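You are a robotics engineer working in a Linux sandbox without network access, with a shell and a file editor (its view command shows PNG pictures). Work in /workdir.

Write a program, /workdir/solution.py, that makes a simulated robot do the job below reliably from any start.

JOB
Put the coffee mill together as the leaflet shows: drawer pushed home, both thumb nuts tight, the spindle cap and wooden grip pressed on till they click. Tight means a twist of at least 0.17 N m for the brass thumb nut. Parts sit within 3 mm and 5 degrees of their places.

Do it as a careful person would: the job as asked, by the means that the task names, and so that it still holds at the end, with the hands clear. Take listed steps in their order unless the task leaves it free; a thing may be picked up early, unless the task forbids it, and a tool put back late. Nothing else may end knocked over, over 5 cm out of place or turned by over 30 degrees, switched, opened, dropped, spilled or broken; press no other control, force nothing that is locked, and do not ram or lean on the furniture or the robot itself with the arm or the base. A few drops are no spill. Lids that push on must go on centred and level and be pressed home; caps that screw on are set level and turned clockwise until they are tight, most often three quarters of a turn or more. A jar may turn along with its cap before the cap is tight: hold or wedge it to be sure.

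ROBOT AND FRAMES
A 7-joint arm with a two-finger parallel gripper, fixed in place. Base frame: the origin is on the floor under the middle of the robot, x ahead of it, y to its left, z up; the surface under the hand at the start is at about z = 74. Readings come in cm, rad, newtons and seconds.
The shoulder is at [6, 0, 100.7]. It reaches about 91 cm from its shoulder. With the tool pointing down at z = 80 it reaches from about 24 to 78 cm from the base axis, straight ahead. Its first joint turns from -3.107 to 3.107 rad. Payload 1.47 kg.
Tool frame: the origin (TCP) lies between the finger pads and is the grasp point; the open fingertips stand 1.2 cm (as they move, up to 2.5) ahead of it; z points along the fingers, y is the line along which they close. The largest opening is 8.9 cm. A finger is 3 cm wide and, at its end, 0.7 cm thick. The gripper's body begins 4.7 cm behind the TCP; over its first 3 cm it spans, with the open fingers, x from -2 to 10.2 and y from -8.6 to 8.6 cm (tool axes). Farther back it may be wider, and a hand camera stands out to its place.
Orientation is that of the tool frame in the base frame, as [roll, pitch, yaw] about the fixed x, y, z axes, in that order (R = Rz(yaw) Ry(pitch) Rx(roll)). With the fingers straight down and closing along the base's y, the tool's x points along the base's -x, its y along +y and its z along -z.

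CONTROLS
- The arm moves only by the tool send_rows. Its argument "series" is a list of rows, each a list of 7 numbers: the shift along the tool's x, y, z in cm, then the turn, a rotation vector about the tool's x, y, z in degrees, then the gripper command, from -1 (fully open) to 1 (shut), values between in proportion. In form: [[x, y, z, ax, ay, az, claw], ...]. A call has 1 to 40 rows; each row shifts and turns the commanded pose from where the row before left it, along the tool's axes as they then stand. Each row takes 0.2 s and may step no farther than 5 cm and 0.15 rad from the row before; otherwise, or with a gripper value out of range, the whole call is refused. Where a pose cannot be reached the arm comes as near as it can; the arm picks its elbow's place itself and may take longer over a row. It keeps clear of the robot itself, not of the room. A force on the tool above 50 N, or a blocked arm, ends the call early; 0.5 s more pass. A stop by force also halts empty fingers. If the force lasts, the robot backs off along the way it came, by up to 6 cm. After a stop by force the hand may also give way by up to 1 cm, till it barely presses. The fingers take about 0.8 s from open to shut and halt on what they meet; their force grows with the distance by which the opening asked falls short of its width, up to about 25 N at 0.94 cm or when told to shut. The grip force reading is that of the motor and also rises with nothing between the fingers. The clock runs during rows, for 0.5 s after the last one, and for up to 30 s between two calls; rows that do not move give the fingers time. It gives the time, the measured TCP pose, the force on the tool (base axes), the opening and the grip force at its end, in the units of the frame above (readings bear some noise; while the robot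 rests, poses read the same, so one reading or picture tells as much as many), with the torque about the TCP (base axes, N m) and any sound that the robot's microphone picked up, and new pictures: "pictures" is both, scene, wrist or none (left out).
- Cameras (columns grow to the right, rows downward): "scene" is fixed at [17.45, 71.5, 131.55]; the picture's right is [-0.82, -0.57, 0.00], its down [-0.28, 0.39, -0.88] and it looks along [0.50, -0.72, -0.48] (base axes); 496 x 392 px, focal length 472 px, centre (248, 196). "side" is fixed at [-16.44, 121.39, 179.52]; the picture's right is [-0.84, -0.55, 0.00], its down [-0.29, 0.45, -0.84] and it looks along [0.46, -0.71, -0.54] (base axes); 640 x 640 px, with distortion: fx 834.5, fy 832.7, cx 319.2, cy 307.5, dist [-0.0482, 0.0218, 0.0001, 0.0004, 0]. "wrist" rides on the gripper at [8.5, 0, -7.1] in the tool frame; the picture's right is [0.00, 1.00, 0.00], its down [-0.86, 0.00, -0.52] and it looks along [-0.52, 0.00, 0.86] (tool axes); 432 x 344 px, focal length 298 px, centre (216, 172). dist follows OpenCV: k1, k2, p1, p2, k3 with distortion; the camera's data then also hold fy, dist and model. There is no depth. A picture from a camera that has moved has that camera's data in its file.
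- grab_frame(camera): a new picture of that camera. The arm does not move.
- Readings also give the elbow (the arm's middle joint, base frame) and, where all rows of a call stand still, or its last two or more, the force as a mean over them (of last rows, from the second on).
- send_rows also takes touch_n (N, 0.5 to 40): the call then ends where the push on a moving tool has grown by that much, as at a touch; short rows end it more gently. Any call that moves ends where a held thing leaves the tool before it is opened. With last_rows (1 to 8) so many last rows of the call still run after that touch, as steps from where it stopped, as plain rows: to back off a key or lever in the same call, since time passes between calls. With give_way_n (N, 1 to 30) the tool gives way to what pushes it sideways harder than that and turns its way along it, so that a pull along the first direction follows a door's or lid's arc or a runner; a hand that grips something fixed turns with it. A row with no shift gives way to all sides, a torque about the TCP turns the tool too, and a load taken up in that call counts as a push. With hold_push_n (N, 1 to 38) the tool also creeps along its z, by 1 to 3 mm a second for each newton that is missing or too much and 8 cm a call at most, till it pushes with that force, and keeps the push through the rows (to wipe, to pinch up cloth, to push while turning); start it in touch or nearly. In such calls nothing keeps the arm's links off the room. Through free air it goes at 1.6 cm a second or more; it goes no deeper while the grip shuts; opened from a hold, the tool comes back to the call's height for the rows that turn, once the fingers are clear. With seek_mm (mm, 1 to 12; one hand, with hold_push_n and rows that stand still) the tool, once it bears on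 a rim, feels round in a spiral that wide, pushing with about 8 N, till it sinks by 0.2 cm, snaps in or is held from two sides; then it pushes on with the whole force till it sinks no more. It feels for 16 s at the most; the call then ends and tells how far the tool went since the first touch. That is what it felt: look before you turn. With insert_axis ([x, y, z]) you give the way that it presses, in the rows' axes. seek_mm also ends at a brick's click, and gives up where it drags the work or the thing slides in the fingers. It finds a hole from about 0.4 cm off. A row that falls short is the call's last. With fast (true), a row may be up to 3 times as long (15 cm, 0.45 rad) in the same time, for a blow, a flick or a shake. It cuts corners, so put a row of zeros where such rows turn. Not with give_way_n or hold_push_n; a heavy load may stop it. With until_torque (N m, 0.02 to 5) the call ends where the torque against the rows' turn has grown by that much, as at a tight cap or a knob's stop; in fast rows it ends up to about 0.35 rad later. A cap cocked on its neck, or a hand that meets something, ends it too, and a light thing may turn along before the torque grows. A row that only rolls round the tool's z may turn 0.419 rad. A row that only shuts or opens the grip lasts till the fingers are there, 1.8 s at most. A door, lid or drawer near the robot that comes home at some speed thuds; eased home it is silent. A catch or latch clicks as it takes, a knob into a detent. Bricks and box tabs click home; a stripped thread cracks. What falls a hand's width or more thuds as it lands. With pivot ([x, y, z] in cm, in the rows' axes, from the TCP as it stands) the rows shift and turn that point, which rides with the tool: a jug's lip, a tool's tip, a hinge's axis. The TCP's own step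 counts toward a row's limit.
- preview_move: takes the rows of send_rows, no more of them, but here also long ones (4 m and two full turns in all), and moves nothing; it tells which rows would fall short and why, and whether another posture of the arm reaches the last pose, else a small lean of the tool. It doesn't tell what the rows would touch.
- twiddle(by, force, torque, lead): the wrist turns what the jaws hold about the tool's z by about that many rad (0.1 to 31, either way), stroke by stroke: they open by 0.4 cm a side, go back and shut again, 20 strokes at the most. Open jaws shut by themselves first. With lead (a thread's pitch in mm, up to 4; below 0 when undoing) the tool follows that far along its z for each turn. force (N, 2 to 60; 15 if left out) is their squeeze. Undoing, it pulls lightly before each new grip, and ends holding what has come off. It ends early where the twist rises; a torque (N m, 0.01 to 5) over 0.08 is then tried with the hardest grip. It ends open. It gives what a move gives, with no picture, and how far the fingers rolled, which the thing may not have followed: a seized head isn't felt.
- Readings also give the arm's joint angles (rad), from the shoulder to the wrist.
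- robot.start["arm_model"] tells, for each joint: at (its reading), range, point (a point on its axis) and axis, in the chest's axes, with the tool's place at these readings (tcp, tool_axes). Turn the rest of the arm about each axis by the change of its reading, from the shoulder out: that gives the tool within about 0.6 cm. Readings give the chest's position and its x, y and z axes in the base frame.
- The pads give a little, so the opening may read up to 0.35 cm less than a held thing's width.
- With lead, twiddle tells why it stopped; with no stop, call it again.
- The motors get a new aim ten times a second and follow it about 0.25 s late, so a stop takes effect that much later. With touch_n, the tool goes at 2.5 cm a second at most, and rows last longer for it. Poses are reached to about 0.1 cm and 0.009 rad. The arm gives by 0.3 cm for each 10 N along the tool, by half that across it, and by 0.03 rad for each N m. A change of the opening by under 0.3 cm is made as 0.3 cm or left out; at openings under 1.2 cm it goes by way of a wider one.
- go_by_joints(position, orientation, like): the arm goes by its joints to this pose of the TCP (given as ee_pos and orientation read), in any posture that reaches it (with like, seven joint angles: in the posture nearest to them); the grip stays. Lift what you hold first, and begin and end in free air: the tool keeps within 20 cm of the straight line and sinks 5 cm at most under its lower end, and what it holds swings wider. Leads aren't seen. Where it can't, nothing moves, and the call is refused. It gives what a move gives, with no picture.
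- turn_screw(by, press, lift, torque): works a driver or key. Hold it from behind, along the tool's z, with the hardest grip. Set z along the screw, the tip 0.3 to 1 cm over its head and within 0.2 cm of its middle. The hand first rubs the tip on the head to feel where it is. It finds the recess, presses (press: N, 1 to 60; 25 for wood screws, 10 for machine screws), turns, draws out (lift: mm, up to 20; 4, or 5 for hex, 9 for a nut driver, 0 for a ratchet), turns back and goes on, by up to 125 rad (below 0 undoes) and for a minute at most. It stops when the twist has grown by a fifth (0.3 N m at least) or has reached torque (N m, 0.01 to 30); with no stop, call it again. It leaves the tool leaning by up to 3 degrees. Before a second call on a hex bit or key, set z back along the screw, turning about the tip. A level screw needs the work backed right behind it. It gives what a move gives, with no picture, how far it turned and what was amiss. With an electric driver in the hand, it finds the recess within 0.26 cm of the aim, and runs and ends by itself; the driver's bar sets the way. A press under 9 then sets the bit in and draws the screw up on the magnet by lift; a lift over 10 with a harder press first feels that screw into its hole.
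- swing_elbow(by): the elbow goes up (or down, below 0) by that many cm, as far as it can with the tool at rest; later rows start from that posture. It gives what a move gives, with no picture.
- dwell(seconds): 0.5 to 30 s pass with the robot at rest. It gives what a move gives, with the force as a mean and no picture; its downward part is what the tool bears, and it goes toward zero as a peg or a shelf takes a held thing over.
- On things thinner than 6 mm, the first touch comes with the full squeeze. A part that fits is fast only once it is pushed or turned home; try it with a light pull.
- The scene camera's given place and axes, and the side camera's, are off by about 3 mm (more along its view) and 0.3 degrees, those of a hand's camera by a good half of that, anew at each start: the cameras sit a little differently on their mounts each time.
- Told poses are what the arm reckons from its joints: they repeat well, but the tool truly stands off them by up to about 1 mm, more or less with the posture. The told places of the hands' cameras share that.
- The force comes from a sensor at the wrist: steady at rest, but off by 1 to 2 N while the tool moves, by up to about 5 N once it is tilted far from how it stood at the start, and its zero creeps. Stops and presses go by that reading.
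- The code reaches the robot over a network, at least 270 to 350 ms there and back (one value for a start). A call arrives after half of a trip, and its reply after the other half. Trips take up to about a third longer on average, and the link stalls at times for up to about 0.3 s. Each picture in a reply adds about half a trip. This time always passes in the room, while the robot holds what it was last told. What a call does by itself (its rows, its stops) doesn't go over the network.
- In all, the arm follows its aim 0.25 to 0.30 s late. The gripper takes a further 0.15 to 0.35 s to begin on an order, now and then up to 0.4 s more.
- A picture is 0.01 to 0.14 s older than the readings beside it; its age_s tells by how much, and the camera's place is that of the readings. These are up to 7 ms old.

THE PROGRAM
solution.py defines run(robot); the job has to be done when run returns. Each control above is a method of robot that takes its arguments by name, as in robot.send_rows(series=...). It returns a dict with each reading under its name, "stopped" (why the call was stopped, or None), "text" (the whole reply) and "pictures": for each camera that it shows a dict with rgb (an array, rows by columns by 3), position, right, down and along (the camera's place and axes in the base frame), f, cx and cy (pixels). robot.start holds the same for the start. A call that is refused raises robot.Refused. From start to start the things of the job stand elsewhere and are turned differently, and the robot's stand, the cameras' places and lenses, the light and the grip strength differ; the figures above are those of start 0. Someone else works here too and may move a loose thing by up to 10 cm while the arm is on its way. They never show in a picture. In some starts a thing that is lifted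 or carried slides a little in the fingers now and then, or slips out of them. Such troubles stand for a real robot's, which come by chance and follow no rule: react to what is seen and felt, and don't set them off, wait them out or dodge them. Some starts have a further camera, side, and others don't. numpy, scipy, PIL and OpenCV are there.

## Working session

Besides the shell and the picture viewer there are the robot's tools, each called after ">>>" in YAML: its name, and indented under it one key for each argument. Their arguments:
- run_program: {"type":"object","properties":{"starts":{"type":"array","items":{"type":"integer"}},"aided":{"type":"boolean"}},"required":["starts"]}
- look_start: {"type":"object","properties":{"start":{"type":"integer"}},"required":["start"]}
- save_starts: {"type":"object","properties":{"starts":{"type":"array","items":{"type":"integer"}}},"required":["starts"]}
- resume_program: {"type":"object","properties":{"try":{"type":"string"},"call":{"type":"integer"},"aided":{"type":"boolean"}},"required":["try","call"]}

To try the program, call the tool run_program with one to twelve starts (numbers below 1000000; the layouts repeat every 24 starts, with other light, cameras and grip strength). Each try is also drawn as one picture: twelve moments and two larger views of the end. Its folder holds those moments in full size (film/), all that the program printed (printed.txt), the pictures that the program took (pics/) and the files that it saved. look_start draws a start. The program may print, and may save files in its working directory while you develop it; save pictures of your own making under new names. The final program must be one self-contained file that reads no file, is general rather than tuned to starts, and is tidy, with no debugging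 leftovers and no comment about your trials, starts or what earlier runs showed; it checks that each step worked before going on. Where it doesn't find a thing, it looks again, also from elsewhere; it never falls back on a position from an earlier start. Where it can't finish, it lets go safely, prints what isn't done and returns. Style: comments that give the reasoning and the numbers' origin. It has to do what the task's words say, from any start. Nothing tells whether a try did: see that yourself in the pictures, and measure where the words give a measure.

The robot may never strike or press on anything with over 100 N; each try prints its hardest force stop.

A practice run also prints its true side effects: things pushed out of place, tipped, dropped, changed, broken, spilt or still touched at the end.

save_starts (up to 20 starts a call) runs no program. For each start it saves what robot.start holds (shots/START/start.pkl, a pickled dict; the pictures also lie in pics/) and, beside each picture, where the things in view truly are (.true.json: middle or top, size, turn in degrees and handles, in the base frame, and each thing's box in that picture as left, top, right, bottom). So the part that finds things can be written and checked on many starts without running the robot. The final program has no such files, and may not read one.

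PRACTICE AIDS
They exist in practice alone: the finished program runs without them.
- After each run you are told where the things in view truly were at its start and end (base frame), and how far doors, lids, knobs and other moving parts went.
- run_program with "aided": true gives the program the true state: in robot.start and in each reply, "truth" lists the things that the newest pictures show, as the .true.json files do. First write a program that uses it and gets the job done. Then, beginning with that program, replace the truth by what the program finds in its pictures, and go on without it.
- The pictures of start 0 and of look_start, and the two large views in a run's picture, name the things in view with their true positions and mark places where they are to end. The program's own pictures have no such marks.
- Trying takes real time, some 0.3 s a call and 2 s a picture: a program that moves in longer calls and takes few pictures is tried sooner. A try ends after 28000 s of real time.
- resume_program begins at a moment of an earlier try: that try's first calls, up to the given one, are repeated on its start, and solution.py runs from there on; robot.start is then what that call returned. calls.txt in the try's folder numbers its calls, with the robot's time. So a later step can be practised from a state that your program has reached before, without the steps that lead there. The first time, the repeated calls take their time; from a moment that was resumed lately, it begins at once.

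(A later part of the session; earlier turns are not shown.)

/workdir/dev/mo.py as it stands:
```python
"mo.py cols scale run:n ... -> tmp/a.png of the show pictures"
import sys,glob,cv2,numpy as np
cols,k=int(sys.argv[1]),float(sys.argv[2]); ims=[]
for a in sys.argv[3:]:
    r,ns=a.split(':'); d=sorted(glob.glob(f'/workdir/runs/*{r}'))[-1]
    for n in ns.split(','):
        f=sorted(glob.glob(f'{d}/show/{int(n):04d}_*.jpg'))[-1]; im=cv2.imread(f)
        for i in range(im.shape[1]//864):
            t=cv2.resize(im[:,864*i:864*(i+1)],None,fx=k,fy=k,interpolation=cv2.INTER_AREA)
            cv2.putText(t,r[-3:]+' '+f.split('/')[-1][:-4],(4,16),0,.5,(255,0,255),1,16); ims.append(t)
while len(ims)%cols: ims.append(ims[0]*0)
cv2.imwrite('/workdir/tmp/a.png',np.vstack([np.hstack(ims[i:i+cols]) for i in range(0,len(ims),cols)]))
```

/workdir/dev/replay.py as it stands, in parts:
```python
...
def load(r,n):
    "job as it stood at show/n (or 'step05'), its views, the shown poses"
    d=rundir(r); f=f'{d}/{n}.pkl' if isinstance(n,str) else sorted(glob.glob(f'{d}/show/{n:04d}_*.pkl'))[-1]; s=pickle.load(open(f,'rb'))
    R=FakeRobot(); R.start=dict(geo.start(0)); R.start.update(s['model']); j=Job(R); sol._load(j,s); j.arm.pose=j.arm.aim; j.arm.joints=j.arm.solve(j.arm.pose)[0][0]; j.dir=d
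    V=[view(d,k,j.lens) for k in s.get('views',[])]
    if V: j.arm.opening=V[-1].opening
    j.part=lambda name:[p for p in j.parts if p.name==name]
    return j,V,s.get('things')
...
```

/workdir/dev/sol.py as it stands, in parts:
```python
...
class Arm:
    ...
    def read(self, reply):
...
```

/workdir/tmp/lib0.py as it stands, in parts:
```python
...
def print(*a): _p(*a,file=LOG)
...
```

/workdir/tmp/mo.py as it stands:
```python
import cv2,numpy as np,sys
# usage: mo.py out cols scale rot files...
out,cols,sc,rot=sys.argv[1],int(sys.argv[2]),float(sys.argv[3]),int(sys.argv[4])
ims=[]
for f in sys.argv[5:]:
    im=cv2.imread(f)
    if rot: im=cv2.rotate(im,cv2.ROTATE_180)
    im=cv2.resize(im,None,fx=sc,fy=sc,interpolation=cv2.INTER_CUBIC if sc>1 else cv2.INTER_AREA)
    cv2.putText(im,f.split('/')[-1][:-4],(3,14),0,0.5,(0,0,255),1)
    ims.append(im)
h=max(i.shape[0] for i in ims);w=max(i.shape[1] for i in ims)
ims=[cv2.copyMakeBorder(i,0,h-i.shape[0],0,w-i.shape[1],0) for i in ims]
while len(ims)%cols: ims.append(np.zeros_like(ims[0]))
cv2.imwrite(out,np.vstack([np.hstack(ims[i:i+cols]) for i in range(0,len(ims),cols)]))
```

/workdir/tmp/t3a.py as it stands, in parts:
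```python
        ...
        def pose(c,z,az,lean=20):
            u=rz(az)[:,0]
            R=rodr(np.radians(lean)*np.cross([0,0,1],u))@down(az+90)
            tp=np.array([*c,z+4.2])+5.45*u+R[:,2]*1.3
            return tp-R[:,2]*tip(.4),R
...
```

```bash
cd /workdir; grep -A3000 "STRESS drop bush" runs/049_start281/log.txt | grep -vE "glide|route|  mill |#[0-9]+ mill |way_up|search " | cut -c1-170 | head -64
```

```text
1395.9 #722 STRESS drop bush [ 58.16 -11.72  97.09]
1401.9 #725 TROUBLE the bush slipped out of the fingers
1433.2 #744 suspects bush [(0.6, array([ 58., -17.,  85.])), (0.59, array([ 58., -17.,  85.])), (0.59, array([ 58., -17.,  85.])), (0.56, array([ 60., -19.,  86.]))]
1467.4 #749 confirm bush [0.6, 0.31, 0.61] [ 57.89 -16.63  85.43] 43
1467.4 #749       true bearing bush [57.9, -16.6, 85.5] tilt 45 yaw -124.0 mine-true [-0.01 -0.03 -0.07] tilt 42.7
1467.4 #749 plan bush 24.0 None
1467.4 #749 rake bush [inf, 26.4, inf, inf, inf]
1467.4 #749 rake 0 [ 59.   -13.84  88.78] 52 [ 0.16 -4.    0.  ] [[ 0.07  0.55  0.    1.69 -0.87  1.37 -1.3 ]]
1510.7 #755 nipped 0.77 [-1.5 -0.7 -1. ] [ 0.14  0.55 -0.    1.61 -0.83  1.48 -1.32]
1519.5 #759 drawn 0.77 [-1.3  0.9 -0.1] [ 0.13  0.55 -0.01  1.59 -0.82  1.48 -1.34]
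1535.6 #769 confirm bush [0.0, 0.0, 0.0] [ 58.28 -20.19  85.5 ] 46
1535.6 #769       true bearing bush [56.2, -16.4, 82.7] tilt 98 yaw -127.0 mine-true [ 2.08 -3.79  2.8 ] tilt 46.4
1554.1 #781 suspects bush [(0.6, array([ 59., -19.,  86.])), (0.58, array([ 59., -19.,  86.])), (0.5, array([ 54., -13.,  84.])), (0.5, array([ 58., -12.,  86.]))]
1585.2 #787 confirm bush [0.2, 0.0, 0.35] [ 60.2  -18.36  88.19] 96
1585.2 #787       true bearing bush [56.2, -16.4, 82.7] tilt 98 yaw -127.0 mine-true [ 4.   -1.96  5.49] tilt 95.8
1600.5 #794 confirm bush [0.22, 0.25, 0.31] [ 55.34 -14.82  84.85] 64
1600.5 #794       true bearing bush [56.2, -16.4, 82.7] tilt 98 yaw -127.0 mine-true [-0.86  1.58  2.15] tilt 63.5
1612.4 #801 confirm bush [0.17, 0.17, 0.2] [58.62 -9.91 87.59] 86
1612.4 #801       true bearing bush [56.2, -16.4, 82.7] tilt 98 yaw -127.0 mine-true [2.42 6.49 4.89] tilt 85.7
1628.1 #810 suspects bush [(0.37, array([ 46., -77.,  75.])), (0.31, array([ 46., -78.,  75.])), (0.12, array([ 64., -29.,  75.])), (0.12, array([ 64., -12.,  77.]))]
1638.8 #816 confirm bush [0.07, 0.0, 0.0] [ 46.55 -76.91  75.17] 0
1638.8 #816       true bearing bush [56.2, -16.4, 82.7] tilt 98 yaw -127.0 mine-true [ -9.65 -60.51  -7.53] tilt 0.0
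1643.4 #820 confirm bush [0.04, 0.0, 0.0] [ 46.69 -78.51  74.74] 22
1643.4 #820       true bearing bush [56.2, -16.4, 82.7] tilt 98 yaw -127.0 mine-true [ -9.51 -62.11  -7.96] tilt 21.6
1701.6 #866 suspects bush [(0.41, array([ 64., -19.,  75.])), (0.32, array([ 48., -79.,  76.])), (0.32, array([ 62., -11.,  77.])), (0.26, array([ 47., -77.,  74.]))]
1716.0 #872 confirm bush [0.0, 0.18, 0.12] [ 63.83 -20.1   74.69] 9
1716.0 #872       true bearing bush [56.2, -16.4, 82.7] tilt 98 yaw -127.0 mine-true [ 7.63 -3.7  -8.01] tilt 9.1
1722.3 #877 confirm bush [0.13, 0.0, 0.0] [ 48.93 -79.57  76.14] 90
1722.3 #877       true bearing bush [56.2, -16.4, 82.7] tilt 98 yaw -127.0 mine-true [ -7.27 -63.17  -6.56] tilt 90.3
1735.6 #885 confirm bush [0.0, 0.07, 0.24] [ 63.25 -11.53  79.54] 87
1735.6 #885       true bearing bush [56.2, -16.4, 82.7] tilt 98 yaw -127.0 mine-true [ 7.05  4.87 -3.16] tilt 86.7
1735.6 #885 TROUBLE the bush is nowhere to be seen
1769.1 #905 suspects bush [(0.55, array([ 59., -19.,  86.])), (0.45, array([ 57., -25.,  86.])), (0.44, array([ 52., -17.,  85.])), (0.35, array([59., -7., 78.]))]
1798.0 #911 confirm bush [0.12, 0.0, 0.31] [ 59.4  -20.75  88.47] 78
1798.0 #911       true bearing bush [56.2, -16.4, 82.7] tilt 98 yaw -127.0 mine-true [ 3.2  -4.35  5.77] tilt 77.7
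1804.1 #915 confirm bush [0.26, 0.0, 0.35] [ 54.82 -24.78  82.87] 102
1804.1 #915       true bearing bush [56.2, -16.4, 82.7] tilt 98 yaw -127.0 mine-true [-1.38 -8.38  0.17] tilt 102.3
1814.0 #921 confirm bush [0.24, 0.13, 0.0] [ 51.65 -17.29  85.  ] 115
1814.0 #921       true bearing bush [56.2, -16.4, 82.7] tilt 98 yaw -127.0 mine-true [-4.55 -0.89  2.3 ] tilt 114.6
1828.3 #929 suspects bush [(0.26, array([ 62., -28.,  75.])), (0.24, array([ 64., -24.,  78.])), (0.22, array([ 45., -70.,  75.])), (0.06, array([ 71., -15.,  76.]))]
1886.1 #973 suspects bush [(0.4, array([ 48., -79.,  76.])), (0.34, array([ 64., -19.,  75.])), (0.3, array([ 52., -82.,  76.])), (0.21, array([ 63., -29.,  75.]))]
1902.7 #980 confirm bush [0.0, 0.0, 0.0] [ 49.11 -79.57  75.06] 85
1902.7 #980       true bearing bush [56.2, -16.4, 82.7] tilt 98 yaw -127.0 mine-true [ -7.09 -63.17  -7.64] tilt 84.8
1914.5 #987 confirm bush [0.0, 0.0, 0.15] [ 62.72 -21.8   76.55] 113
1914.5 #987       true bearing bush [56.2, -16.4, 82.7] tilt 98 yaw -127.0 mine-true [ 6.52 -5.4  -6.15] tilt 113.0
1914.5 #987 TROUBLE the bush is nowhere to be seen
1943.6 #1005 suspects bush [(0.6, array([ 59., -19.,  86.])), (0.46, array([ 52., -17.,  84.])), (0.45, array([ 63., -14.,  84.])), (0.43, array([ 58., -24.,  84.]))]
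1973.0 #1011 confirm bush [0.0, 0.16, 0.35] [ 60.07 -19.92  88.75] 96
1973.0 #1011       true bearing bush [56.2, -16.4, 82.7] tilt 98 yaw -127.0 mine-true [ 3.87 -3.52  6.05] tilt 96.1
1988.8 #1019 confirm bush [0.3, 0.22, 0.37] [ 51.53 -16.95  85.44] 123
1988.8 #1019       true bearing bush [56.2, -16.4, 82.7] tilt 98 yaw -127.0 mine-true [-4.67 -0.55  2.74] tilt 123.4
1999.9 #1025 confirm bush [0.05, 0.1, 0.0] [ 61.7  -12.55  84.15] 163
1999.9 #1025       true bearing bush [56.2, -16.4, 82.7] tilt 98 yaw -127.0 mine-true [5.5  3.85 1.45] tilt 163.2
2018.2 #1035 suspects bush [(0.44, array([ 65., -18.,  76.])), (0.35, array([ 47., -77.,  75.])), (0.33, array([ 63., -11.,  77.])), (0.25, array([ 65., -23.,  77.]))]
2030.0 #1042 confirm bush [0.12, 0.12, 0.23] [ 64.28 -20.59  77.76] 106
2030.0 #1042       true bearing bush [56.2, -16.4, 82.7] tilt 98 yaw -127.0 mine-true [ 8.08 -4.19 -4.94] tilt 105.8
2042.3 #1049 confirm bush [0.14, 0.0, 0.21] [ 47.52 -77.21  74.69] 9
2042.3 #1049       true bearing bush [56.2, -16.4, 82.7] tilt 98 yaw -127.0 mine-true [ -8.68 -60.81  -8.01] tilt 9.2
2051.0 #1054 confirm bush [0.19, 0.0, 0.38] [63.16 -8.61 78.78] 63
2051.0 #1054       true bearing bush [56.2, -16.4, 82.7] tilt 98 yaw -127.0 mine-true [ 6.96  7.79 -3.92] tilt 63.5
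2108.6 #1100 suspects bush [(0.51, array([ 47., -77.,  75.])), (0.35, array([ 62., -11.,  77.])), (0.34, array([ 46., -77.,  75.])), (0.33, array([ 51., -81.,  75.]))]
2129.3 #1109 confirm bush [0.0, 0.18, 0.25] [ 49.16 -77.81  75.66] 107
2129.3 #1109       true bearing bush [56.2, -16.4, 82.7] tilt 98 yaw -127.0 mine-true [ -7.04 -61.41  -7.04] tilt 107.1
2142.7 #1117 confirm bush [0.0, 0.15, 0.18] [ 63.32 -11.46  79.25] 85
```

```bash
cd /workdir; grep -A3000 "STRESS drop nut" runs/049_start285/log.txt | grep -vE "glide|route|  mill |#[0-9]+ mill |way_up|search " | cut -c1-170 | head -60
```

```text
1310.7 #698 STRESS drop nut [ 56.43 -12.85  96.14]
1312.4 #699    ! send_rows  ['heard: thud, thud'] open 4.35
1315.6 #701 TROUBLE the nut slipped out of the fingers
1342.8 #718 suspects nut [(0.49, array([58., -5., 87.])), (0.43, array([53., -9., 84.])), (0.4, array([ 58., -12.,  87.])), (0.4, array([ 58., -12.,  87.]))]
1375.5 #723 confirm nut [0.2, 0.33, 0.42] [57.62 -6.31 87.31] 28
1385.2 #728 confirm nut [0.25, 0.0, 0.0] [53.66 -8.94 84.28] 136
1392.1 #732 confirm nut [0.25, 0.0, 0.26] [ 57.65 -11.41  86.79] 122
1407.3 #741 suspects nut [(0.68, array([ 72., -21.,  76.])), (0.53, array([78.,  5., 75.])), (0.38, array([75.,  6., 75.])), (0.32, array([ 25., -12.,  76.]))]
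1418.8 #747 confirm nut [0.58, 0.62, 0.63] [ 72.24 -21.3   75.92] 152
1418.8 #747 plan nut 24.0 None
1430.8 #750 take nut 0.73 0.73 True [ 0.    0.01 -0.01]
1437.9 #753 grip 2.35 2.4 [-0.03 -0.07  0.01]
1440.7 #755 gauge nut 314 [0.64, 0.48, 0.46, 0.23, 0.49] [-0.01 -0.08  0.05] [-0.  -0.7  0. ] 2.35
1440.7 #755 put_down nut [ 40.   -28.    75.71] 103 0 21.2
1448.5 #758    ! go_by_joints the held thing left the tool; the commanded pose is now the measured one [] open 0.0
1449.5 #759 TROUBLE the nut slipped out of the fingers
1451.8 #760    ! go_by_joints  ['heard: thud, thud, thud, thud'] open 0.0
1474.0 #774 suspects nut [(0.51, array([ 62., -50.,  75.])), (0.49, array([ 62., -51.,  75.])), (0.48, array([ 63., -19.,  76.])), (0.47, array([ 63., -19.,  76.]))]
1485.7 #779 confirm nut [0.05, 0.0, 0.0] [ 62.13 -49.85  74.78] 33
1494.1 #784 confirm nut [0.07, 0.0, 0.16] [ 65.12 -21.48  76.88] 61
1502.8 #790 confirm nut [0.09, 0.05, 0.0] [ 67.06 -14.02  74.79] 0
1559.9 #837 suspects nut [(0.42, array([98., -8., 75.])), (0.4, array([84., 13., 75.])), (0.33, array([ 42., -67.,  74.])), (0.33, array([80., 24., 76.]))]
1575.3 #842 confirm nut [0.26, 0.0, 0.4] [98.65 -8.39 75.21] 103
1581.1 #846 confirm nut [0.18, 0.08, 0.0] [83.88 13.61 75.09] 90
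1588.1 #851 confirm nut [0.22, 0.0, 0.0] [ 42.21 -67.09  74.72] 0
1609.3 #864 suspects nut [(0.49, array([57., -3., 86.])), (0.48, array([57., -7., 86.])), (0.45, array([49., -6., 83.])), (0.4, array([53., -3., 84.]))]
1638.1 #870 confirm nut [0.12, 0.0, 0.43] [57.66 -5.65 86.79] 90
1645.6 #875 confirm nut [0.25, 0.0, 0.3] [56.72 -7.09 85.64] 44
1653.5 #881 confirm nut [0.32, 0.24, 0.44] [48.6  -5.22 83.7 ] 104
1653.5 #881 plan nut 24.0 None
1673.0 #885 take nut 0.45 0.29 True [0.01 0.03 0.04]
1680.2 #888 grip 0.0 2.4 [-0.09 -0.03  0.04]
1684.6 #891 TROUBLE the fingers closed to 0.0 cm on the nut, not to 2.4
1702.4 #903 confirm nut [0.43, 0.32, 0.41] [48.99 -5.15 83.74] 77
1724.9 #915 suspects nut [(0.55, array([58., -6., 86.])), (0.48, array([49., -6., 83.])), (0.41, array([49., -5., 83.])), (0.4, array([57., -7., 86.]))]
1753.6 #920 confirm nut [0.18, 0.0, 0.45] [57.43 -7.13 86.69] 72
1762.9 #927 confirm nut [0.37, 0.33, 0.36] [48.61 -5.53 82.48] 82
1772.5 #933 confirm nut [0.27, 0.0, 0.29] [56.91 -5.96 85.49] 45
1789.9 #943 suspects nut [(0.44, array([75.,  6., 76.])), (0.42, array([25., -6., 75.])), (0.37, array([ 23., -11.,  74.])), (0.31, array([68.,  7., 75.]))]
1797.0 #947 confirm nut [0.08, 0.15, 0.16] [73.16  6.84 75.53] 90
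1811.3 #955 confirm nut [0.1, 0.0, 0.0] [24.94 -6.05 74.95] 46
1817.8 #959 confirm nut [0.14, 0.14, 0.22] [ 21.2  -12.98  75.22] 136
1873.1 #1003 suspects nut [(0.6, array([ 49., -69.,  76.])), (0.58, array([ 43., -67.,  75.])), (0.55, array([ 44., -73.,  75.])), (0.37, array([84., 13., 75.]))]
1892.8 #1010 confirm nut [0.15, 0.0, 0.47] [ 50.19 -69.92  75.48] 90
1900.0 #1014 confirm nut [0.25, 0.0, 0.23] [ 42.57 -66.38  75.28] 65
1906.1 #1019 confirm nut [0.03, 0.0, 0.0] [ 43.43 -73.04  75.31] 90
1906.1 #1019 plan nut 24.0 None
1921.5 #1022    ! go_by_joints the held thing left the tool; the commanded pose is now the measured one [] open 3.2
1923.5 #1024 take nut 0.49 0.24 True [-0.03  0.04 -0.01]
1930.7 #1027 grip 0.2 2.4 [-0.05  0.04 -0.01]
1935.2 #1030 TROUBLE the fingers closed to 0.2 cm on the nut, not to 2.4
1953.9 #1041 confirm nut [0.19, 0.31, 0.37] [ 50.77 -70.29  75.41] 90
1969.8 #1050 suspects nut [(0.43, array([ 52., -71.,  75.])), (0.43, array([ 53., -72.,  75.])), (0.41, array([ 50., -80.,  75.])), (0.4, array([ 48., -74.,  75.]))]
1979.2 #1055 confirm nut [0.37, 0.0, 0.51] [ 52.93 -72.55  75.11] 90
1985.8 #1060 confirm nut [0.0, 0.36, 0.54] [ 53.02 -72.55  75.1 ] 90
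1989.6 #1064 confirm nut [0.39, 0.42, 0.47] [ 50.68 -80.7   75.13] 80
2046.2 #1110 suspects nut [(0.51, array([ 53., -74.,  75.])), (0.5, array([ 46., -73.,  75.])), (0.47, array([ 49., -70.,  75.])), (0.45, array([ 35., -72.,  74.]))]
2071.7 #1119 confirm nut [0.35, 0.0, 0.45] [ 52.92 -72.72  75.12] 90
2076.5 #1123 confirm nut [0.13, 0.0, 0.17] [ 44.36 -73.91  75.2 ] 90
2082.6 #1127 confirm nut [0.19, 0.0, 0.59] [ 50.06 -71.7   75.12] 90
```

```bash
cd /workdir; cat > tmp/slips.py <<'E'
import glob,re
rows=[];nstart=0;withslip=0
for f in sorted(glob.glob('runs/0[34]*/log.txt')):
    L=open(f).read().split('\n')
    if not any('===== drawer' in l for l in L): continue
    nstart+=1; got=0
    for i,l in enumerate(L):
        m=re.search(r'TROUBLE the (\w+) slipped out',l)
        if not m: continue
        stress=any('STRESS' in x for x in L[max(0,i-6):i]); name=m.group(1)
        tr=None
        for x,y in zip(L[i:i+400],L[i+1:i+401]):
            if '=====' in x: break
            if ' confirm '+name in x and 'true' in y: tr=re.search(r'(\[.*?\]) tilt (\d+)',y).groups(); break
            if ' plan '+name in x: break
        done=False
        for x in L[i:]:
            if '=====' in x or 'END angle' in x: done=True; break
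        call=[x for x in L[max(0,i-4):i] if 'left the tool' in x]
        got+=not stress
        rows.append((name,'S' if stress else 'real',f[5:-8],tr,done,'jump' if call and 'go_by' in call[-1] else 'rows' if call else ''))
    withslip+=got>0
print(nstart,withslip)
import collections
c=collections.Counter((r[0],r[1]) for r in rows); bad=collections.Counter((r[0],r[1]) for r in rows if not r[4])
for n in sorted({r[0] for r in rows}): print(n,'real',c[n,'real'],'failed',bad[n,'real'],'| stress',c[n,'S'],'failed',bad[n,'S'])
print(collections.Counter(r[5] for r in rows if r[1]=='real'))
for r in rows:
    if r[0] in('bush','drawer','spindle') or not r[4]: print(r)
E
python tmp/slips.py
```

```text
103 29
bridge real 7 failed 1 | stress 5 failed 1
burr real 7 failed 0 | stress 5 failed 0
bush real 3 failed 0 | stress 7 failed 2
cap real 5 failed 1 | stress 4 failed 0
collar real 0 failed 0 | stress 4 failed 0
crank real 2 failed 0 | stress 2 failed 0
drawer real 7 failed 0 | stress 4 failed 1
grip real 1 failed 1 | stress 1 failed 0
hopper real 3 failed 0 | stress 2 failed 0
lid real 2 failed 0 | stress 5 failed 1
nut real 4 failed 2 | stress 18 failed 4
pillar real 2 failed 0 | stress 8 failed 1
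spindle real 1 failed 1 | stress 9 failed 1
spring real 1 failed 0 | stress 9 failed 1
washer real 2 failed 0 | stress 4 failed 0
wheel real 0 failed 0 | stress 4 failed 0
Counter({'jump': 28, 'rows': 19})
('bush', 'real', '033_start127', ('[46.2, 34.6, 74.7]', '0'), True, 'rows')
('nut', 'real', '033_start131', None, False, 'rows')
('drawer', 'real', '033_start133', ('[37.7, 11.1, 76.4]', '0'), True, 'jump')
('drawer', 'real', '034_start150', ('[68.3, -60.2, 77.0]', '4'), True, 'rows')
('drawer', 'real', '034_start156', ('[40.2, -26.5, 76.4]', '0'), True, 'jump')
('cap', 'real', '034_start158', None, False, 'jump')
('drawer', 'real', '039_start206', ('[37.8, -34.0, 76.4]', '0'), True, 'rows')
('spindle', 'real', '039_start206', ('[73.3, -28.5, 74.9]', '95'), False, 'jump')
('grip', 'real', '039_start213', None, False, 'jump')
('drawer', 'real', '040_start227', ('[68.6, -39.0, 77.2]', '0'), True, 'rows')
('drawer', 'real', '044_start246', ('[71.1, -59.3, 77.0]', '5'), True, 'rows')
('lid', 'S', '048_start264', ('[83.6, -14.2, 75.2]', '147'), False, '')
('spindle', 'S', '048_start266', ('[67.4, 0.9, 80.6]', '0'), True, '')
('nut', 'S', '048_start266', None, False, '')
('bush', 'S', '048_start267', ('[62.5, 5.8, 74.7]', '180'), True, '')
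('bush', 'real', '048_start267', ('[52.0, 6.3, 74.7]', '180'), True, 'jump')
('bridge', 'S', '048_start268', ('[54.3, 6.4, 75.2]', '180'), False, '')
('bridge', 'real', '048_start268', ('[56.0, 1.8, 75.6]', '159'), False, 'jump')
('spindle', 'S', '048_start269', ('[56.0, -1.2, 86.6]', '0'), True, '')
('bush', 'S', '048_start269', ('[63.4, 9.9, 74.7]', '180'), True, '')
('bush', 'real', '048_start269', ('[63.1, 9.5, 74.7]', '180'), True, 'rows')
('bush', 'S', '048_start270', ('[60.2, 8.3, 75.5]', '180'), False, '')
('nut', 'S', '048_start271', None, False, '')
('spindle', 'S', '048_start272', ('[65.2, -7.4, 80.6]', '0'), True, '')
('spindle', 'S', '048_start273', ('[80.6, -5.4, 74.9]', '95'), True, '')
('nut', 'S', '048_start273', None, False, '')
('drawer', 'S', '048_start274', ('[53.4, -53.4, 77.4]', '12'), True, '')
('spindle', 'S', '048_start274', ('[66.1, 4.0, 80.6]', '0'), True, '')
('drawer', 'S', '048_start275', ('[47.0, -21.7, 77.4]', '12'), True, '')
('spindle', 'S', '049_start277', ('[67.7, 6.7, 80.6]', '0'), True, '')
('pillar', 'S', '049_start277', ('[83.3, 70.6, 74.8]', '90'), False, '')
('spring', 'S', '049_start278', ('[98.4, 7.5, 74.8]', '90'), False, '')
('bush', 'S', '049_start279', ('[68.2, 10.8, 74.7]', '180'), True, '')
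('spindle', 'S', '049_start280', ('[90.4, 14.3, 74.9]', '95'), False, '')
('spindle', 'S', '049_start281', ('[66.8, -5.1, 80.6]', '0'), True, '')
('bush', 'S', '049_start281', ('[57.9, -16.6, 85.5]', '45'), False, '')
('spindle', 'S', '049_start282', ('[56.0, -16.1, 86.6]', '0'), True, '')
('bush', 'S', '049_start282', ('[61.4, 15.7, 76.0]', '90'), True, '')
('bush', 'S', '049_start283', ('[60.0, 14.0, 75.3]', '146'), True, '')
('drawer', 'real', '049_start284', ('[69.0, -31.2, 77.2]', '0'), True, 'rows')
('drawer', 'S', '049_start284', ('[37.7, 1.4, 76.4]', '0'), True, '')
('nut', 'S', '049_start285', None, False, '')
('nut', 'real', '049_start285', None, False, 'jump')
('drawer', 'S', '049_start286', ('[30.8, -19.2, 76.1]', '176'), False, '')
```

```bash
cd /workdir; python dev/mo.py 2 0.5 049_start281:749 049_start281:769 049_start286:151 049_start280:286; ls runs/049_start284/show | head -30 | tr '\n' ' '
```

```text
0056_mill.jpg 0056_mill.pkl 0062_confirm_crank.jpg 0062_confirm_crank.pkl 0065_take_crank.jpg 0065_take_crank.pkl 0070_gauge_crank.jpg 0070_gauge_crank.pkl 0072_gauge_crank.jpg 0072_gauge_crank.pkl 0133_confirm_drawer.jpg 0133_confirm_drawer.pkl 0136_take_drawer.jpg 0136_take_drawer.pkl 0158_confirm_drawer.jpg 0158_confirm_drawer.pkl 0161_take_drawer.jpg 0161_take_drawer.pkl 0166_gauge_drawer.jpg 0166_gauge_drawer.pkl 0191_confirm_drawer.jpg 0191_confirm_drawer.pkl 0194_take_drawer.jpg 0194_take_drawer.pkl 0199_gauge_drawer.jpg 0199_gauge_drawer.pkl 0201_gauge_drawer.jpg 0201_gauge_drawer.pkl 0214_examine_drawer.jpg 0214_examine_drawer.pkl 
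```

View /workdir/tmp/a.png

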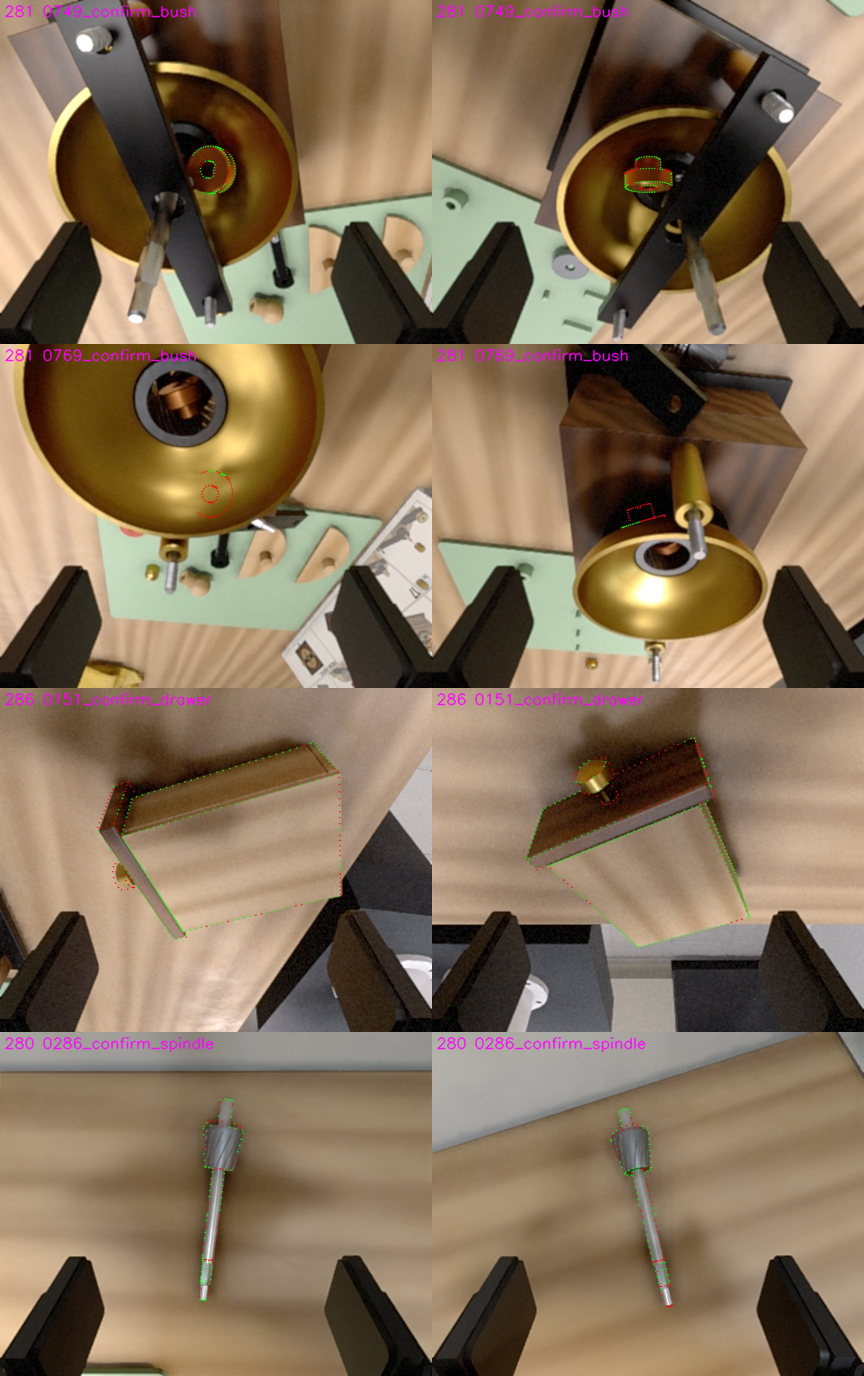

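```bash
cd /workdir; grep -A330 "===== drawer" runs/049_start284/log.txt | grep -vE "glide|#[0-9]+ mill |way_up|search " | cut -c1-170 | head -40; grep -n "towel" runs/049_start284/*.txt | head; ls runs/049_start284
```

```text
 206.0 #129 ===== drawer cpu 24
 206.0 #129 route [ 68.42 -31.36  87.55] 1
 208.5 #131 route [ 67.22 -27.93  86.79] 1
 212.0 #133 confirm drawer [0.66] [ 69.2  -31.25  77.12] 1
 212.0 #133       true mill drawer [69.3, -31.2, 77.2] tilt 0 yaw -91.0 mine-true [-0.1  -0.05 -0.08] tilt 0.7
 212.0 #133 plan drawer 2.2 (1.1, 1, 0)
 216.8 #134 route [ 64.54 -31.13  86.89] 1
 221.7 #136 take drawer 0.67 0.69 True [ 0.02 -0.    0.01]
 221.7 #136       true mill drawer [69.3, -31.2, 77.2] tilt 0 yaw -91.0 mine-true [-0.09 -0.05 -0.07] tilt 0.7
 228.7 #139 grip 1.0 0.99 [-0.01  0.02 -0.01]
 230.6 #140    ! send_rows stopped in row 6: the held thing left the tool; the commanded pose is now the measured one [] open 0.0
 231.6 #141 TROUBLE the drawer slipped out of the fingers
 231.6 #141 route [59.74 -3.38 95.87] 1
 235.4 #144 route [63.26  6.34 95.87] 1
 238.0 #146 route [ 71.22 -32.82  97.71] 1
 241.0 #148 route [ 71.39 -19.25  94.19] 1
 245.3 #150 route [ 57.88 -35.38  94.19] 1
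 250.8 #152 route [ 57.87 -27.07  94.19] 1
 253.3 #154 suspects drawer [(0.72, array([ 69., -31.,  77.])), (0.56, array([ 38., -39.,  77.])), (0.39, array([74.,  1., 80.])), (0.33, array([ 49., -54.,  80.]))]
 253.3 #154 route [ 64.91 -31.25  86.67] 1
 279.1 #156 route [ 68.5  -30.53  87.43] 1
 282.6 #158 confirm drawer [0.66] [ 68.86 -31.25  77.16] 1
 282.6 #158       true mill drawer [69.0, -31.2, 77.2] tilt 0 yaw -91.0 mine-true [-0.14 -0.05 -0.04] tilt 0.5
 282.6 #158 plan drawer 2.2 (1.1, 1, 0)
 285.4 #159 route [ 64.22 -31.15  86.94] 1
 286.8 #161 take drawer 0.67 0.68 True [ 0.01 -0.01  0.01]
 286.8 #161       true mill drawer [69.0, -31.2, 77.2] tilt 0 yaw -91.0 mine-true [-0.13 -0.05 -0.03] tilt 0.7
 293.8 #164 grip 1.0 0.99 [-0.    0.05 -0.04]
 295.8 #166 gauge drawer 1824 [0.63, 0.37, 0.4, 0.46, 0.56] [-0.01 -0.03 -0.02] [0.23 0.1  0.14] 1.0
 295.8 #166       true mill drawer [69.0, -31.3, 80.2] tilt 0 yaw -91.0 mine-true [-0.09 -0.04 -0.06] tilt 0.7
 303.0 #170 STRESS drop drawer [41.58  2.72 82.97]
 307.4 #173 TROUBLE the drawer slipped out of the fingers
 307.4 #173 route [56.35  3.03 98.  ] 1
 311.2 #176 route [57.08 11.48 95.87] 1
 315.0 #178 route [47.64 13.24 94.19] 1
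 317.1 #180 route [52.99 -1.43 94.19] 1
 319.5 #182 route [39.48 -9.25 94.19] 1
 322.1 #184 route [32.27 10.51 94.19] 1
 328.0 #187 suspects drawer [(0.74, array([38.,  1., 76.])), (0.47, array([71., 13., 76.])), (0.41, array([27., 22., 80.])), (0.38, array([31., 36., 77.]))]
 328.0 #187 route [37.29  3.29 86.53] 1
calls.txt
film
film.png
log.txt
pics
printed.txt
show
solution.py
step00.pkl
step01.pkl
step02.pkl
step03.pkl
step04.pkl
step05.pkl
step06.pkl
step07.pkl
step08.pkl
step09.pkl
step10.pkl
step11.pkl
step12.pkl
step13.pkl
step14.pkl
step15.pkl
step16.pkl
step17.pkl
step18.pkl
views
```

```bash
cd /workdir; sed -n '/#749 rake 0/,/#759 drawn/p' runs/049_start281/log.txt | cut -c1-180; grep -nE "^ *7(49|50|51) " runs/049_start281/calls.txt | cut -c1-200; grep -E "put_down|rake|STRESS|TROUBLE|=====|plan .* None" runs/049_start284/log.txt | cut -c1-130 | head -60; cat dev/replay.py
```

```text
1467.4 #749 rake 0 [ 59.   -13.84  88.78] 52 [ 0.16 -4.    0.  ] [[ 0.07  0.55  0.    1.69 -0.87  1.37 -1.3 ]]
1500.5 #750 route [60.13 -9.27 92.5 ] 2
1510.7 #755 nipped 0.77 [-1.5 -0.7 -1. ] [ 0.14  0.55 -0.    1.61 -0.83  1.48 -1.32]
1519.5 #759 drawn 0.77 [-1.3  0.9 -0.1] [ 0.13  0.55 -0.01  1.59 -0.82  1.48 -1.34]
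749:749 1467.8 s grab_frame
750:750 1500.5 s send_rows
751:751 1502.0 s go_by_joints
 115.2 #70 put_down crank [ 38.   -12.    75.58] 0 0 0.4
 206.0 #129 ===== drawer cpu 24
 231.6 #141 TROUBLE the drawer slipped out of the fingers
 303.0 #170 STRESS drop drawer [41.58  2.72 82.97]
 307.4 #173 TROUBLE the drawer slipped out of the fingers
 437.1 #227 ===== burr cpu 88
 495.0 #263 ===== spindle cpu 90
 553.3 #298 ===== spring cpu 93
 580.2 #312 STRESS drop spring [62.18  9.75 94.59]
 584.5 #315 TROUBLE the spring slipped out of the fingers
 761.2 #417 plan spring 24.0 None
 793.0 #428 put_down spring [40.   28.   74.82] 90 0 16.7
 815.3 #442 plan spring 24.0 None
 839.7 #450 put_down spring [38.   32.   74.81] 90 0 23.7
 916.6 #491 ===== collar cpu 157
 964.0 #519 ===== pillar cpu 159
 992.4 #535 STRESS drop pillar [59.11 11.57 94.55]
 997.0 #538 TROUBLE the pillar slipped out of the fingers
1122.7 #604 ===== pillar cpu 181
1189.6 #641 ===== hopper cpu 184
1268.3 #681 ===== bridge cpu 187
1304.7 #700 TROUBLE the bridge slipped out of the fingers
1412.5 #757 ===== bush cpu 207
1483.8 #798 ===== nut cpu 209
1514.4 #814 STRESS drop nut [56.68 12.31 94.37]
1519.1 #817 TROUBLE the nut slipped out of the fingers
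1610.6 #864 plan nut 24.0 None
1627.5 #872 put_down nut [40.   32.   75.22] 90 0 13.8
1833.0 #975 ===== nut cpu 246
2001.3 #1056 ===== lid cpu 248
2060.9 #1089 ===== lid cpu 251
2125.6 #1123 ===== wheel cpu 254
2150.1 #1137 STRESS drop wheel [ 57.19   5.69 105.08]
2155.8 #1140 TROUBLE the wheel slipped out of the fingers
2222.2 #1167 plan wheel 24.0 None
2222.2 #1167 rake wheel [11.0, 4.3, inf, inf, inf]
2222.2 #1167 rake 0 [53.94  6.5  91.6 ] 23 [3.97 0.49 0.  ] [[ 0.11 -0.09  0.    2.44  0.29  0.44  1.44]]
2278.2 #1179 plan wheel 24.0 None
2278.2 #1179 rake wheel [11.7, 9.0, inf, 5.0, 7.0]
2278.2 #1179 rake 5.5 [59.7   7.22 90.89] 0 [3.19 2.41 0.  ] [[ 0.13  0.29  0.    1.84  0.    1.01 -0.51]]
2463.0 #1256 ===== washer cpu 514
2491.3 #1272 STRESS drop washer [56.13  0.11 99.73]
2496.3 #1275 TROUBLE the washer slipped out of the fingers
2586.8 #1323 ===== crank cpu 535
2609.8 #1338 TROUBLE the crank slipped out of the fingers
2697.6 #1388 ===== cap cpu 540
2719.9 #1401 STRESS drop cap [ 57.71  -0.71 101.  ]
2725.1 #1404 TROUBLE the cap slipped out of the fingers
2826.7 #1459 plan cap 24.0 None
2843.0 #1467 put_down cap [ 38.  -32.   74.9] 90 0 13.6
2948.6 #1524 ===== grip cpu 567
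import sys,glob,pickle; sys.path.insert(0,'/workdir/dev'); sys.path.insert(0,'/workdir/tmp')
import sol; from sol import *
import geo; from geo import tile
class FakeRobot:
    class Refused(Exception): pass
def rundir(r):
    return sorted(glob.glob(f'/workdir/runs/*{r}'))[-1]
def view(d,n,lens):
    v=pickle.load(open(f'{d}/views/{n:04d}.pkl','rb'))
    w=View(dict(rgb=cv2.imdecode(v['png'],1),position=v['told'][:3,3],right=v['told'][:3,0],down=v['told'][:3,1],along=v['told'][:3,2],f=v['f'],cx=v['centre'][0]+.5,cy=v['centre'][1]+.5),lens,v['opening'])
    w.number=n; w.truth=v['truth']; return w
def load(r,n):
    "job as it stood at show/n (or 'step05'), its views, the shown poses"
    d=rundir(r); f=f'{d}/{n}.pkl' if isinstance(n,str) else sorted(glob.glob(f'{d}/show/{n:04d}_*.pkl'))[-1]; s=pickle.load(open(f,'rb'))
    R=FakeRobot(); R.start=dict(geo.start(0)); R.start.update(s['model']); j=Job(R); sol._load(j,s); j.arm.pose=j.arm.aim; j.arm.joints=j.arm.solve(j.arm.pose)[0][0]; j.dir=d
    V=[view(d,k,j.lens) for k in s.get('views',[])]
    if V: j.arm.opening=V[-1].opening
    j.part=lambda name:[p for p in j.parts if p.name==name]
    return j,V,s.get('things')
def draw(views,things,others=(),held=False,k=2):
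    return [cv2.resize(sol._draw(v,things,list(others),held),None,fx=k/2,fy=k/2,interpolation=cv2.INTER_CUBIC) for v in views]
sol._log=sys.stdout; sol.SHOW=lambda *a,**k:None
import resource,atexit; atexit.register(lambda:print('peak MB',resource.getrusage(0).ru_maxrss//1024))
```

View /workdir/runs/049_start284/film.png

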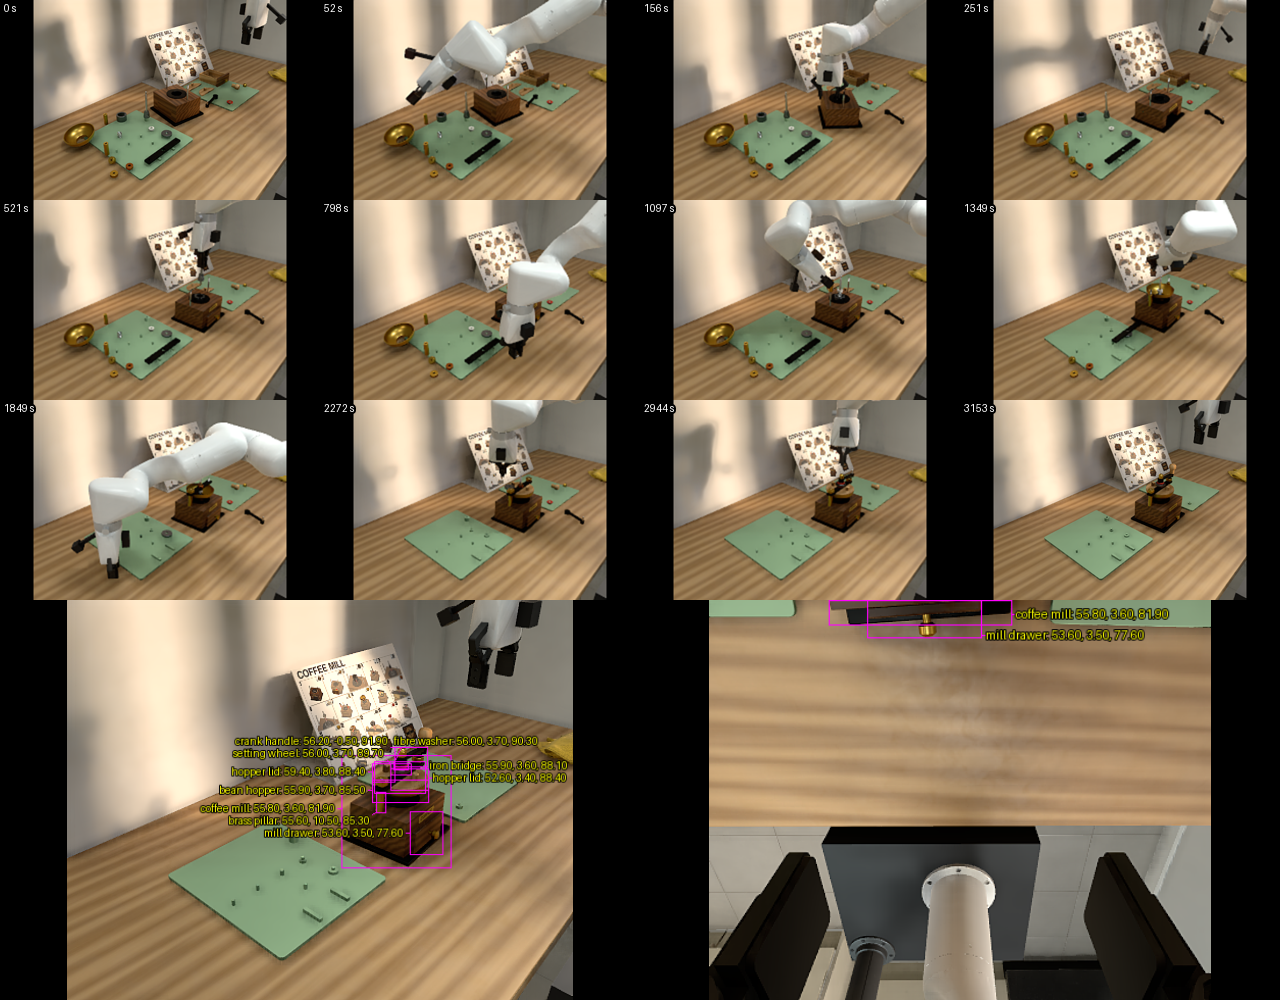

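```bash
cd /workdir; ls runs/049_start284/film; cat runs/049_start284/printed.txt | tail -5; cat > tmp/t20.py <<'E'
from t15 import *
import re
j,V,T=load('049_start284','step05')
for o in j.others[1:]: print(o.shape.bounds, o.pose[:3,3])
for l in open('/workdir/runs/049_start284/log.txt'):
    m=re.search(r'route \[(.*?)\]',l)
    if m:
        p=np.array(m.group(1).split(),float)
        if p[1]<-36 and p[2]<92: print(l.strip())
    if 'confirm' in l or 'true' in l:
        m=re.findall(r'\[([-\d. ]+)\]',l)
        for x in m:
            p=np.array(x.split(),float)
            if len(p)==3 and p[1]<-36 and p[0]>20: print(l.strip()[:120])
import glob
fs=sorted(glob.glob('/workdir/runs/049_start284/film/*'))
ims=[cv2.resize(cv2.imread(f)[40:200,336:496],None,fx=2,fy=2,interpolation=cv2.INTER_CUBIC) for f in fs if cv2.imread(f).shape[1]==496][:12]
while len(ims)%4: ims.append(ims[-1]*0)
cv2.imwrite('/workdir/tmp/a.png',np.vstack([np.hstack(ims[k:k+4]) for k in range(0,len(ims),4)]))
E
cd tmp; python t20.py
```

```text
00_0s.png
01_52s.png
02_156s.png
03_251s.png
04_521s.png
05_798s.png
06_1097s.png
07_1349s.png
08_1849s.png
09_2272s.png
10_2944s.png
11_3153s.png
Trying again: the washer slipped out of the fingers
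Trying again: the crank slipped out of the fingers
STRESS drop cap [ 58.  -1. 101.]
Trying again: the cap slipped out of the fingers
The mill is put together.
[[ 32.5 -76.5   0. ]
 [ 52.5 -56.5   4. ]] [ 0.  0. 74.]
2703.1 #1392 confirm cap [0.74, 0.74, 0.74] [ 54.45 -36.13  75.68] 0
2705.8 #1393 route [ 54.45 -36.13  83.55] 1
peak MB 88Traceback (most recent call last):
  File "/workdir/tmp/t20.py", line 19, in <module>
    cv2.imwrite('/workdir/tmp/a.png',np.vstack([np.hstack(ims[k:k+4]) for k in range(0,len(ims),4)]))
                                     ~~~~~~~~~^^^^^^^^^^^^^^^^^^^^^^^^^^^^^^^^^^^^^^^^^^^^^^^^^^^^^^
    return _nx.concatenate(arrs, 0, dtype=dtype, casting=casting)
           ~~~~~~~~~~~~~~~^^^^^^^^^^^^^^^^^^^^^^^^^^^^^^^^^^^^^^^
ValueError: need at least one array to concatenate
```

View /workdir/tmp/a.png

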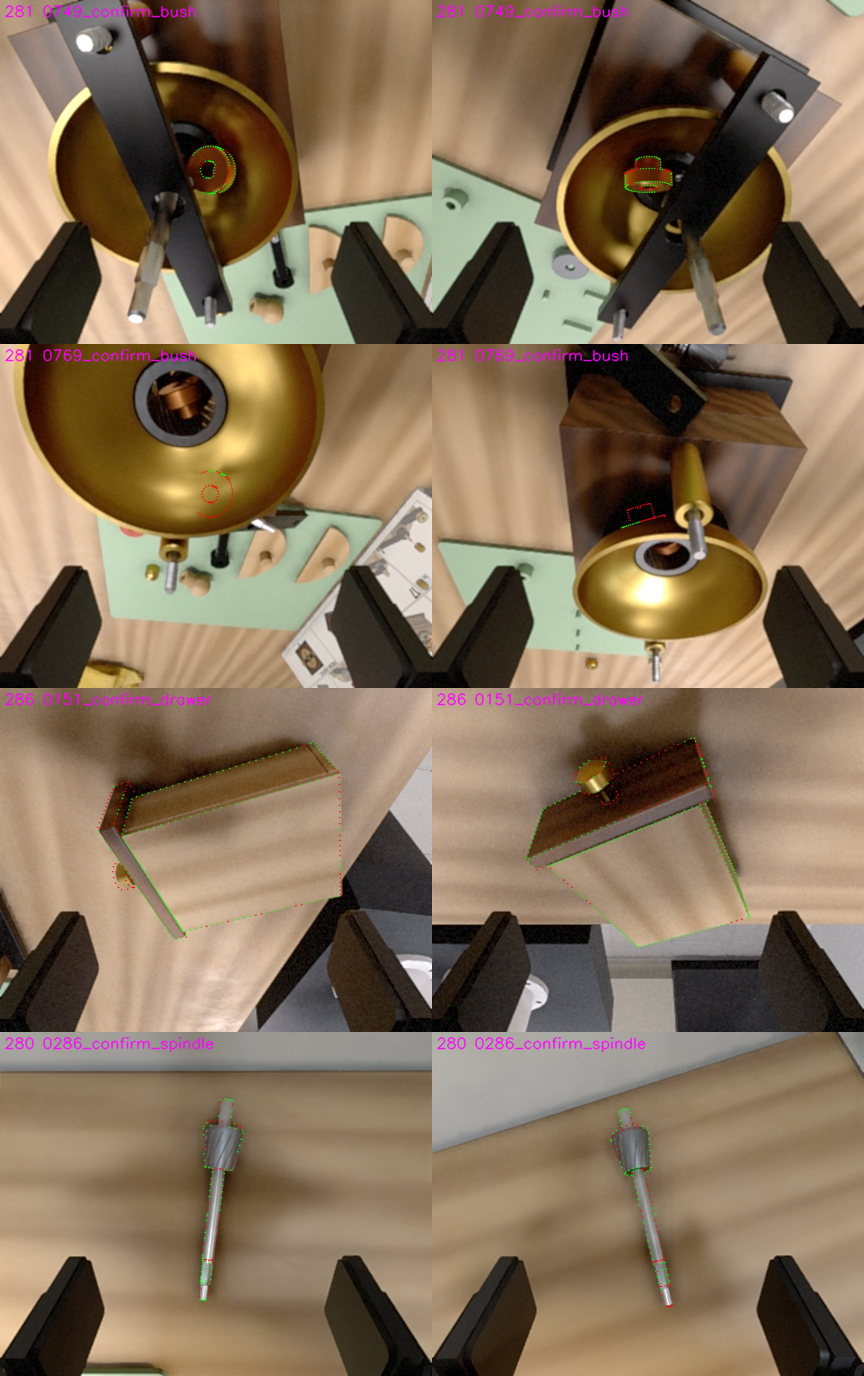

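```bash
cd /workdir; python - <<'E'
import cv2,glob,numpy as np
fs=sorted(glob.glob('runs/049_start284/film/*'))
im=[cv2.imread(f) for f in fs]; h,w=im[0].shape[:2]; print(h,w)
ims=[cv2.resize(i[int(h*.22):int(h*.52),int(w*.76):],(240,236),interpolation=cv2.INTER_CUBIC) for i in im]
cv2.imwrite('tmp/a.png',np.vstack([np.hstack(ims[k:k+4]) for k in range(0,12,4)]))
E
grep -l "towel\|tee\b" runs/0[34]*/printed.txt | head; python - <<'E'
import pickle,glob
for f in sorted(glob.glob('/workdir/runs/049_start284/views/*.pkl')):
    for t in pickle.load(open(f,'rb'))['truth']:
        if 'towel' in t['name']: print(f[-8:],t)
E
```

```text
400 640
```

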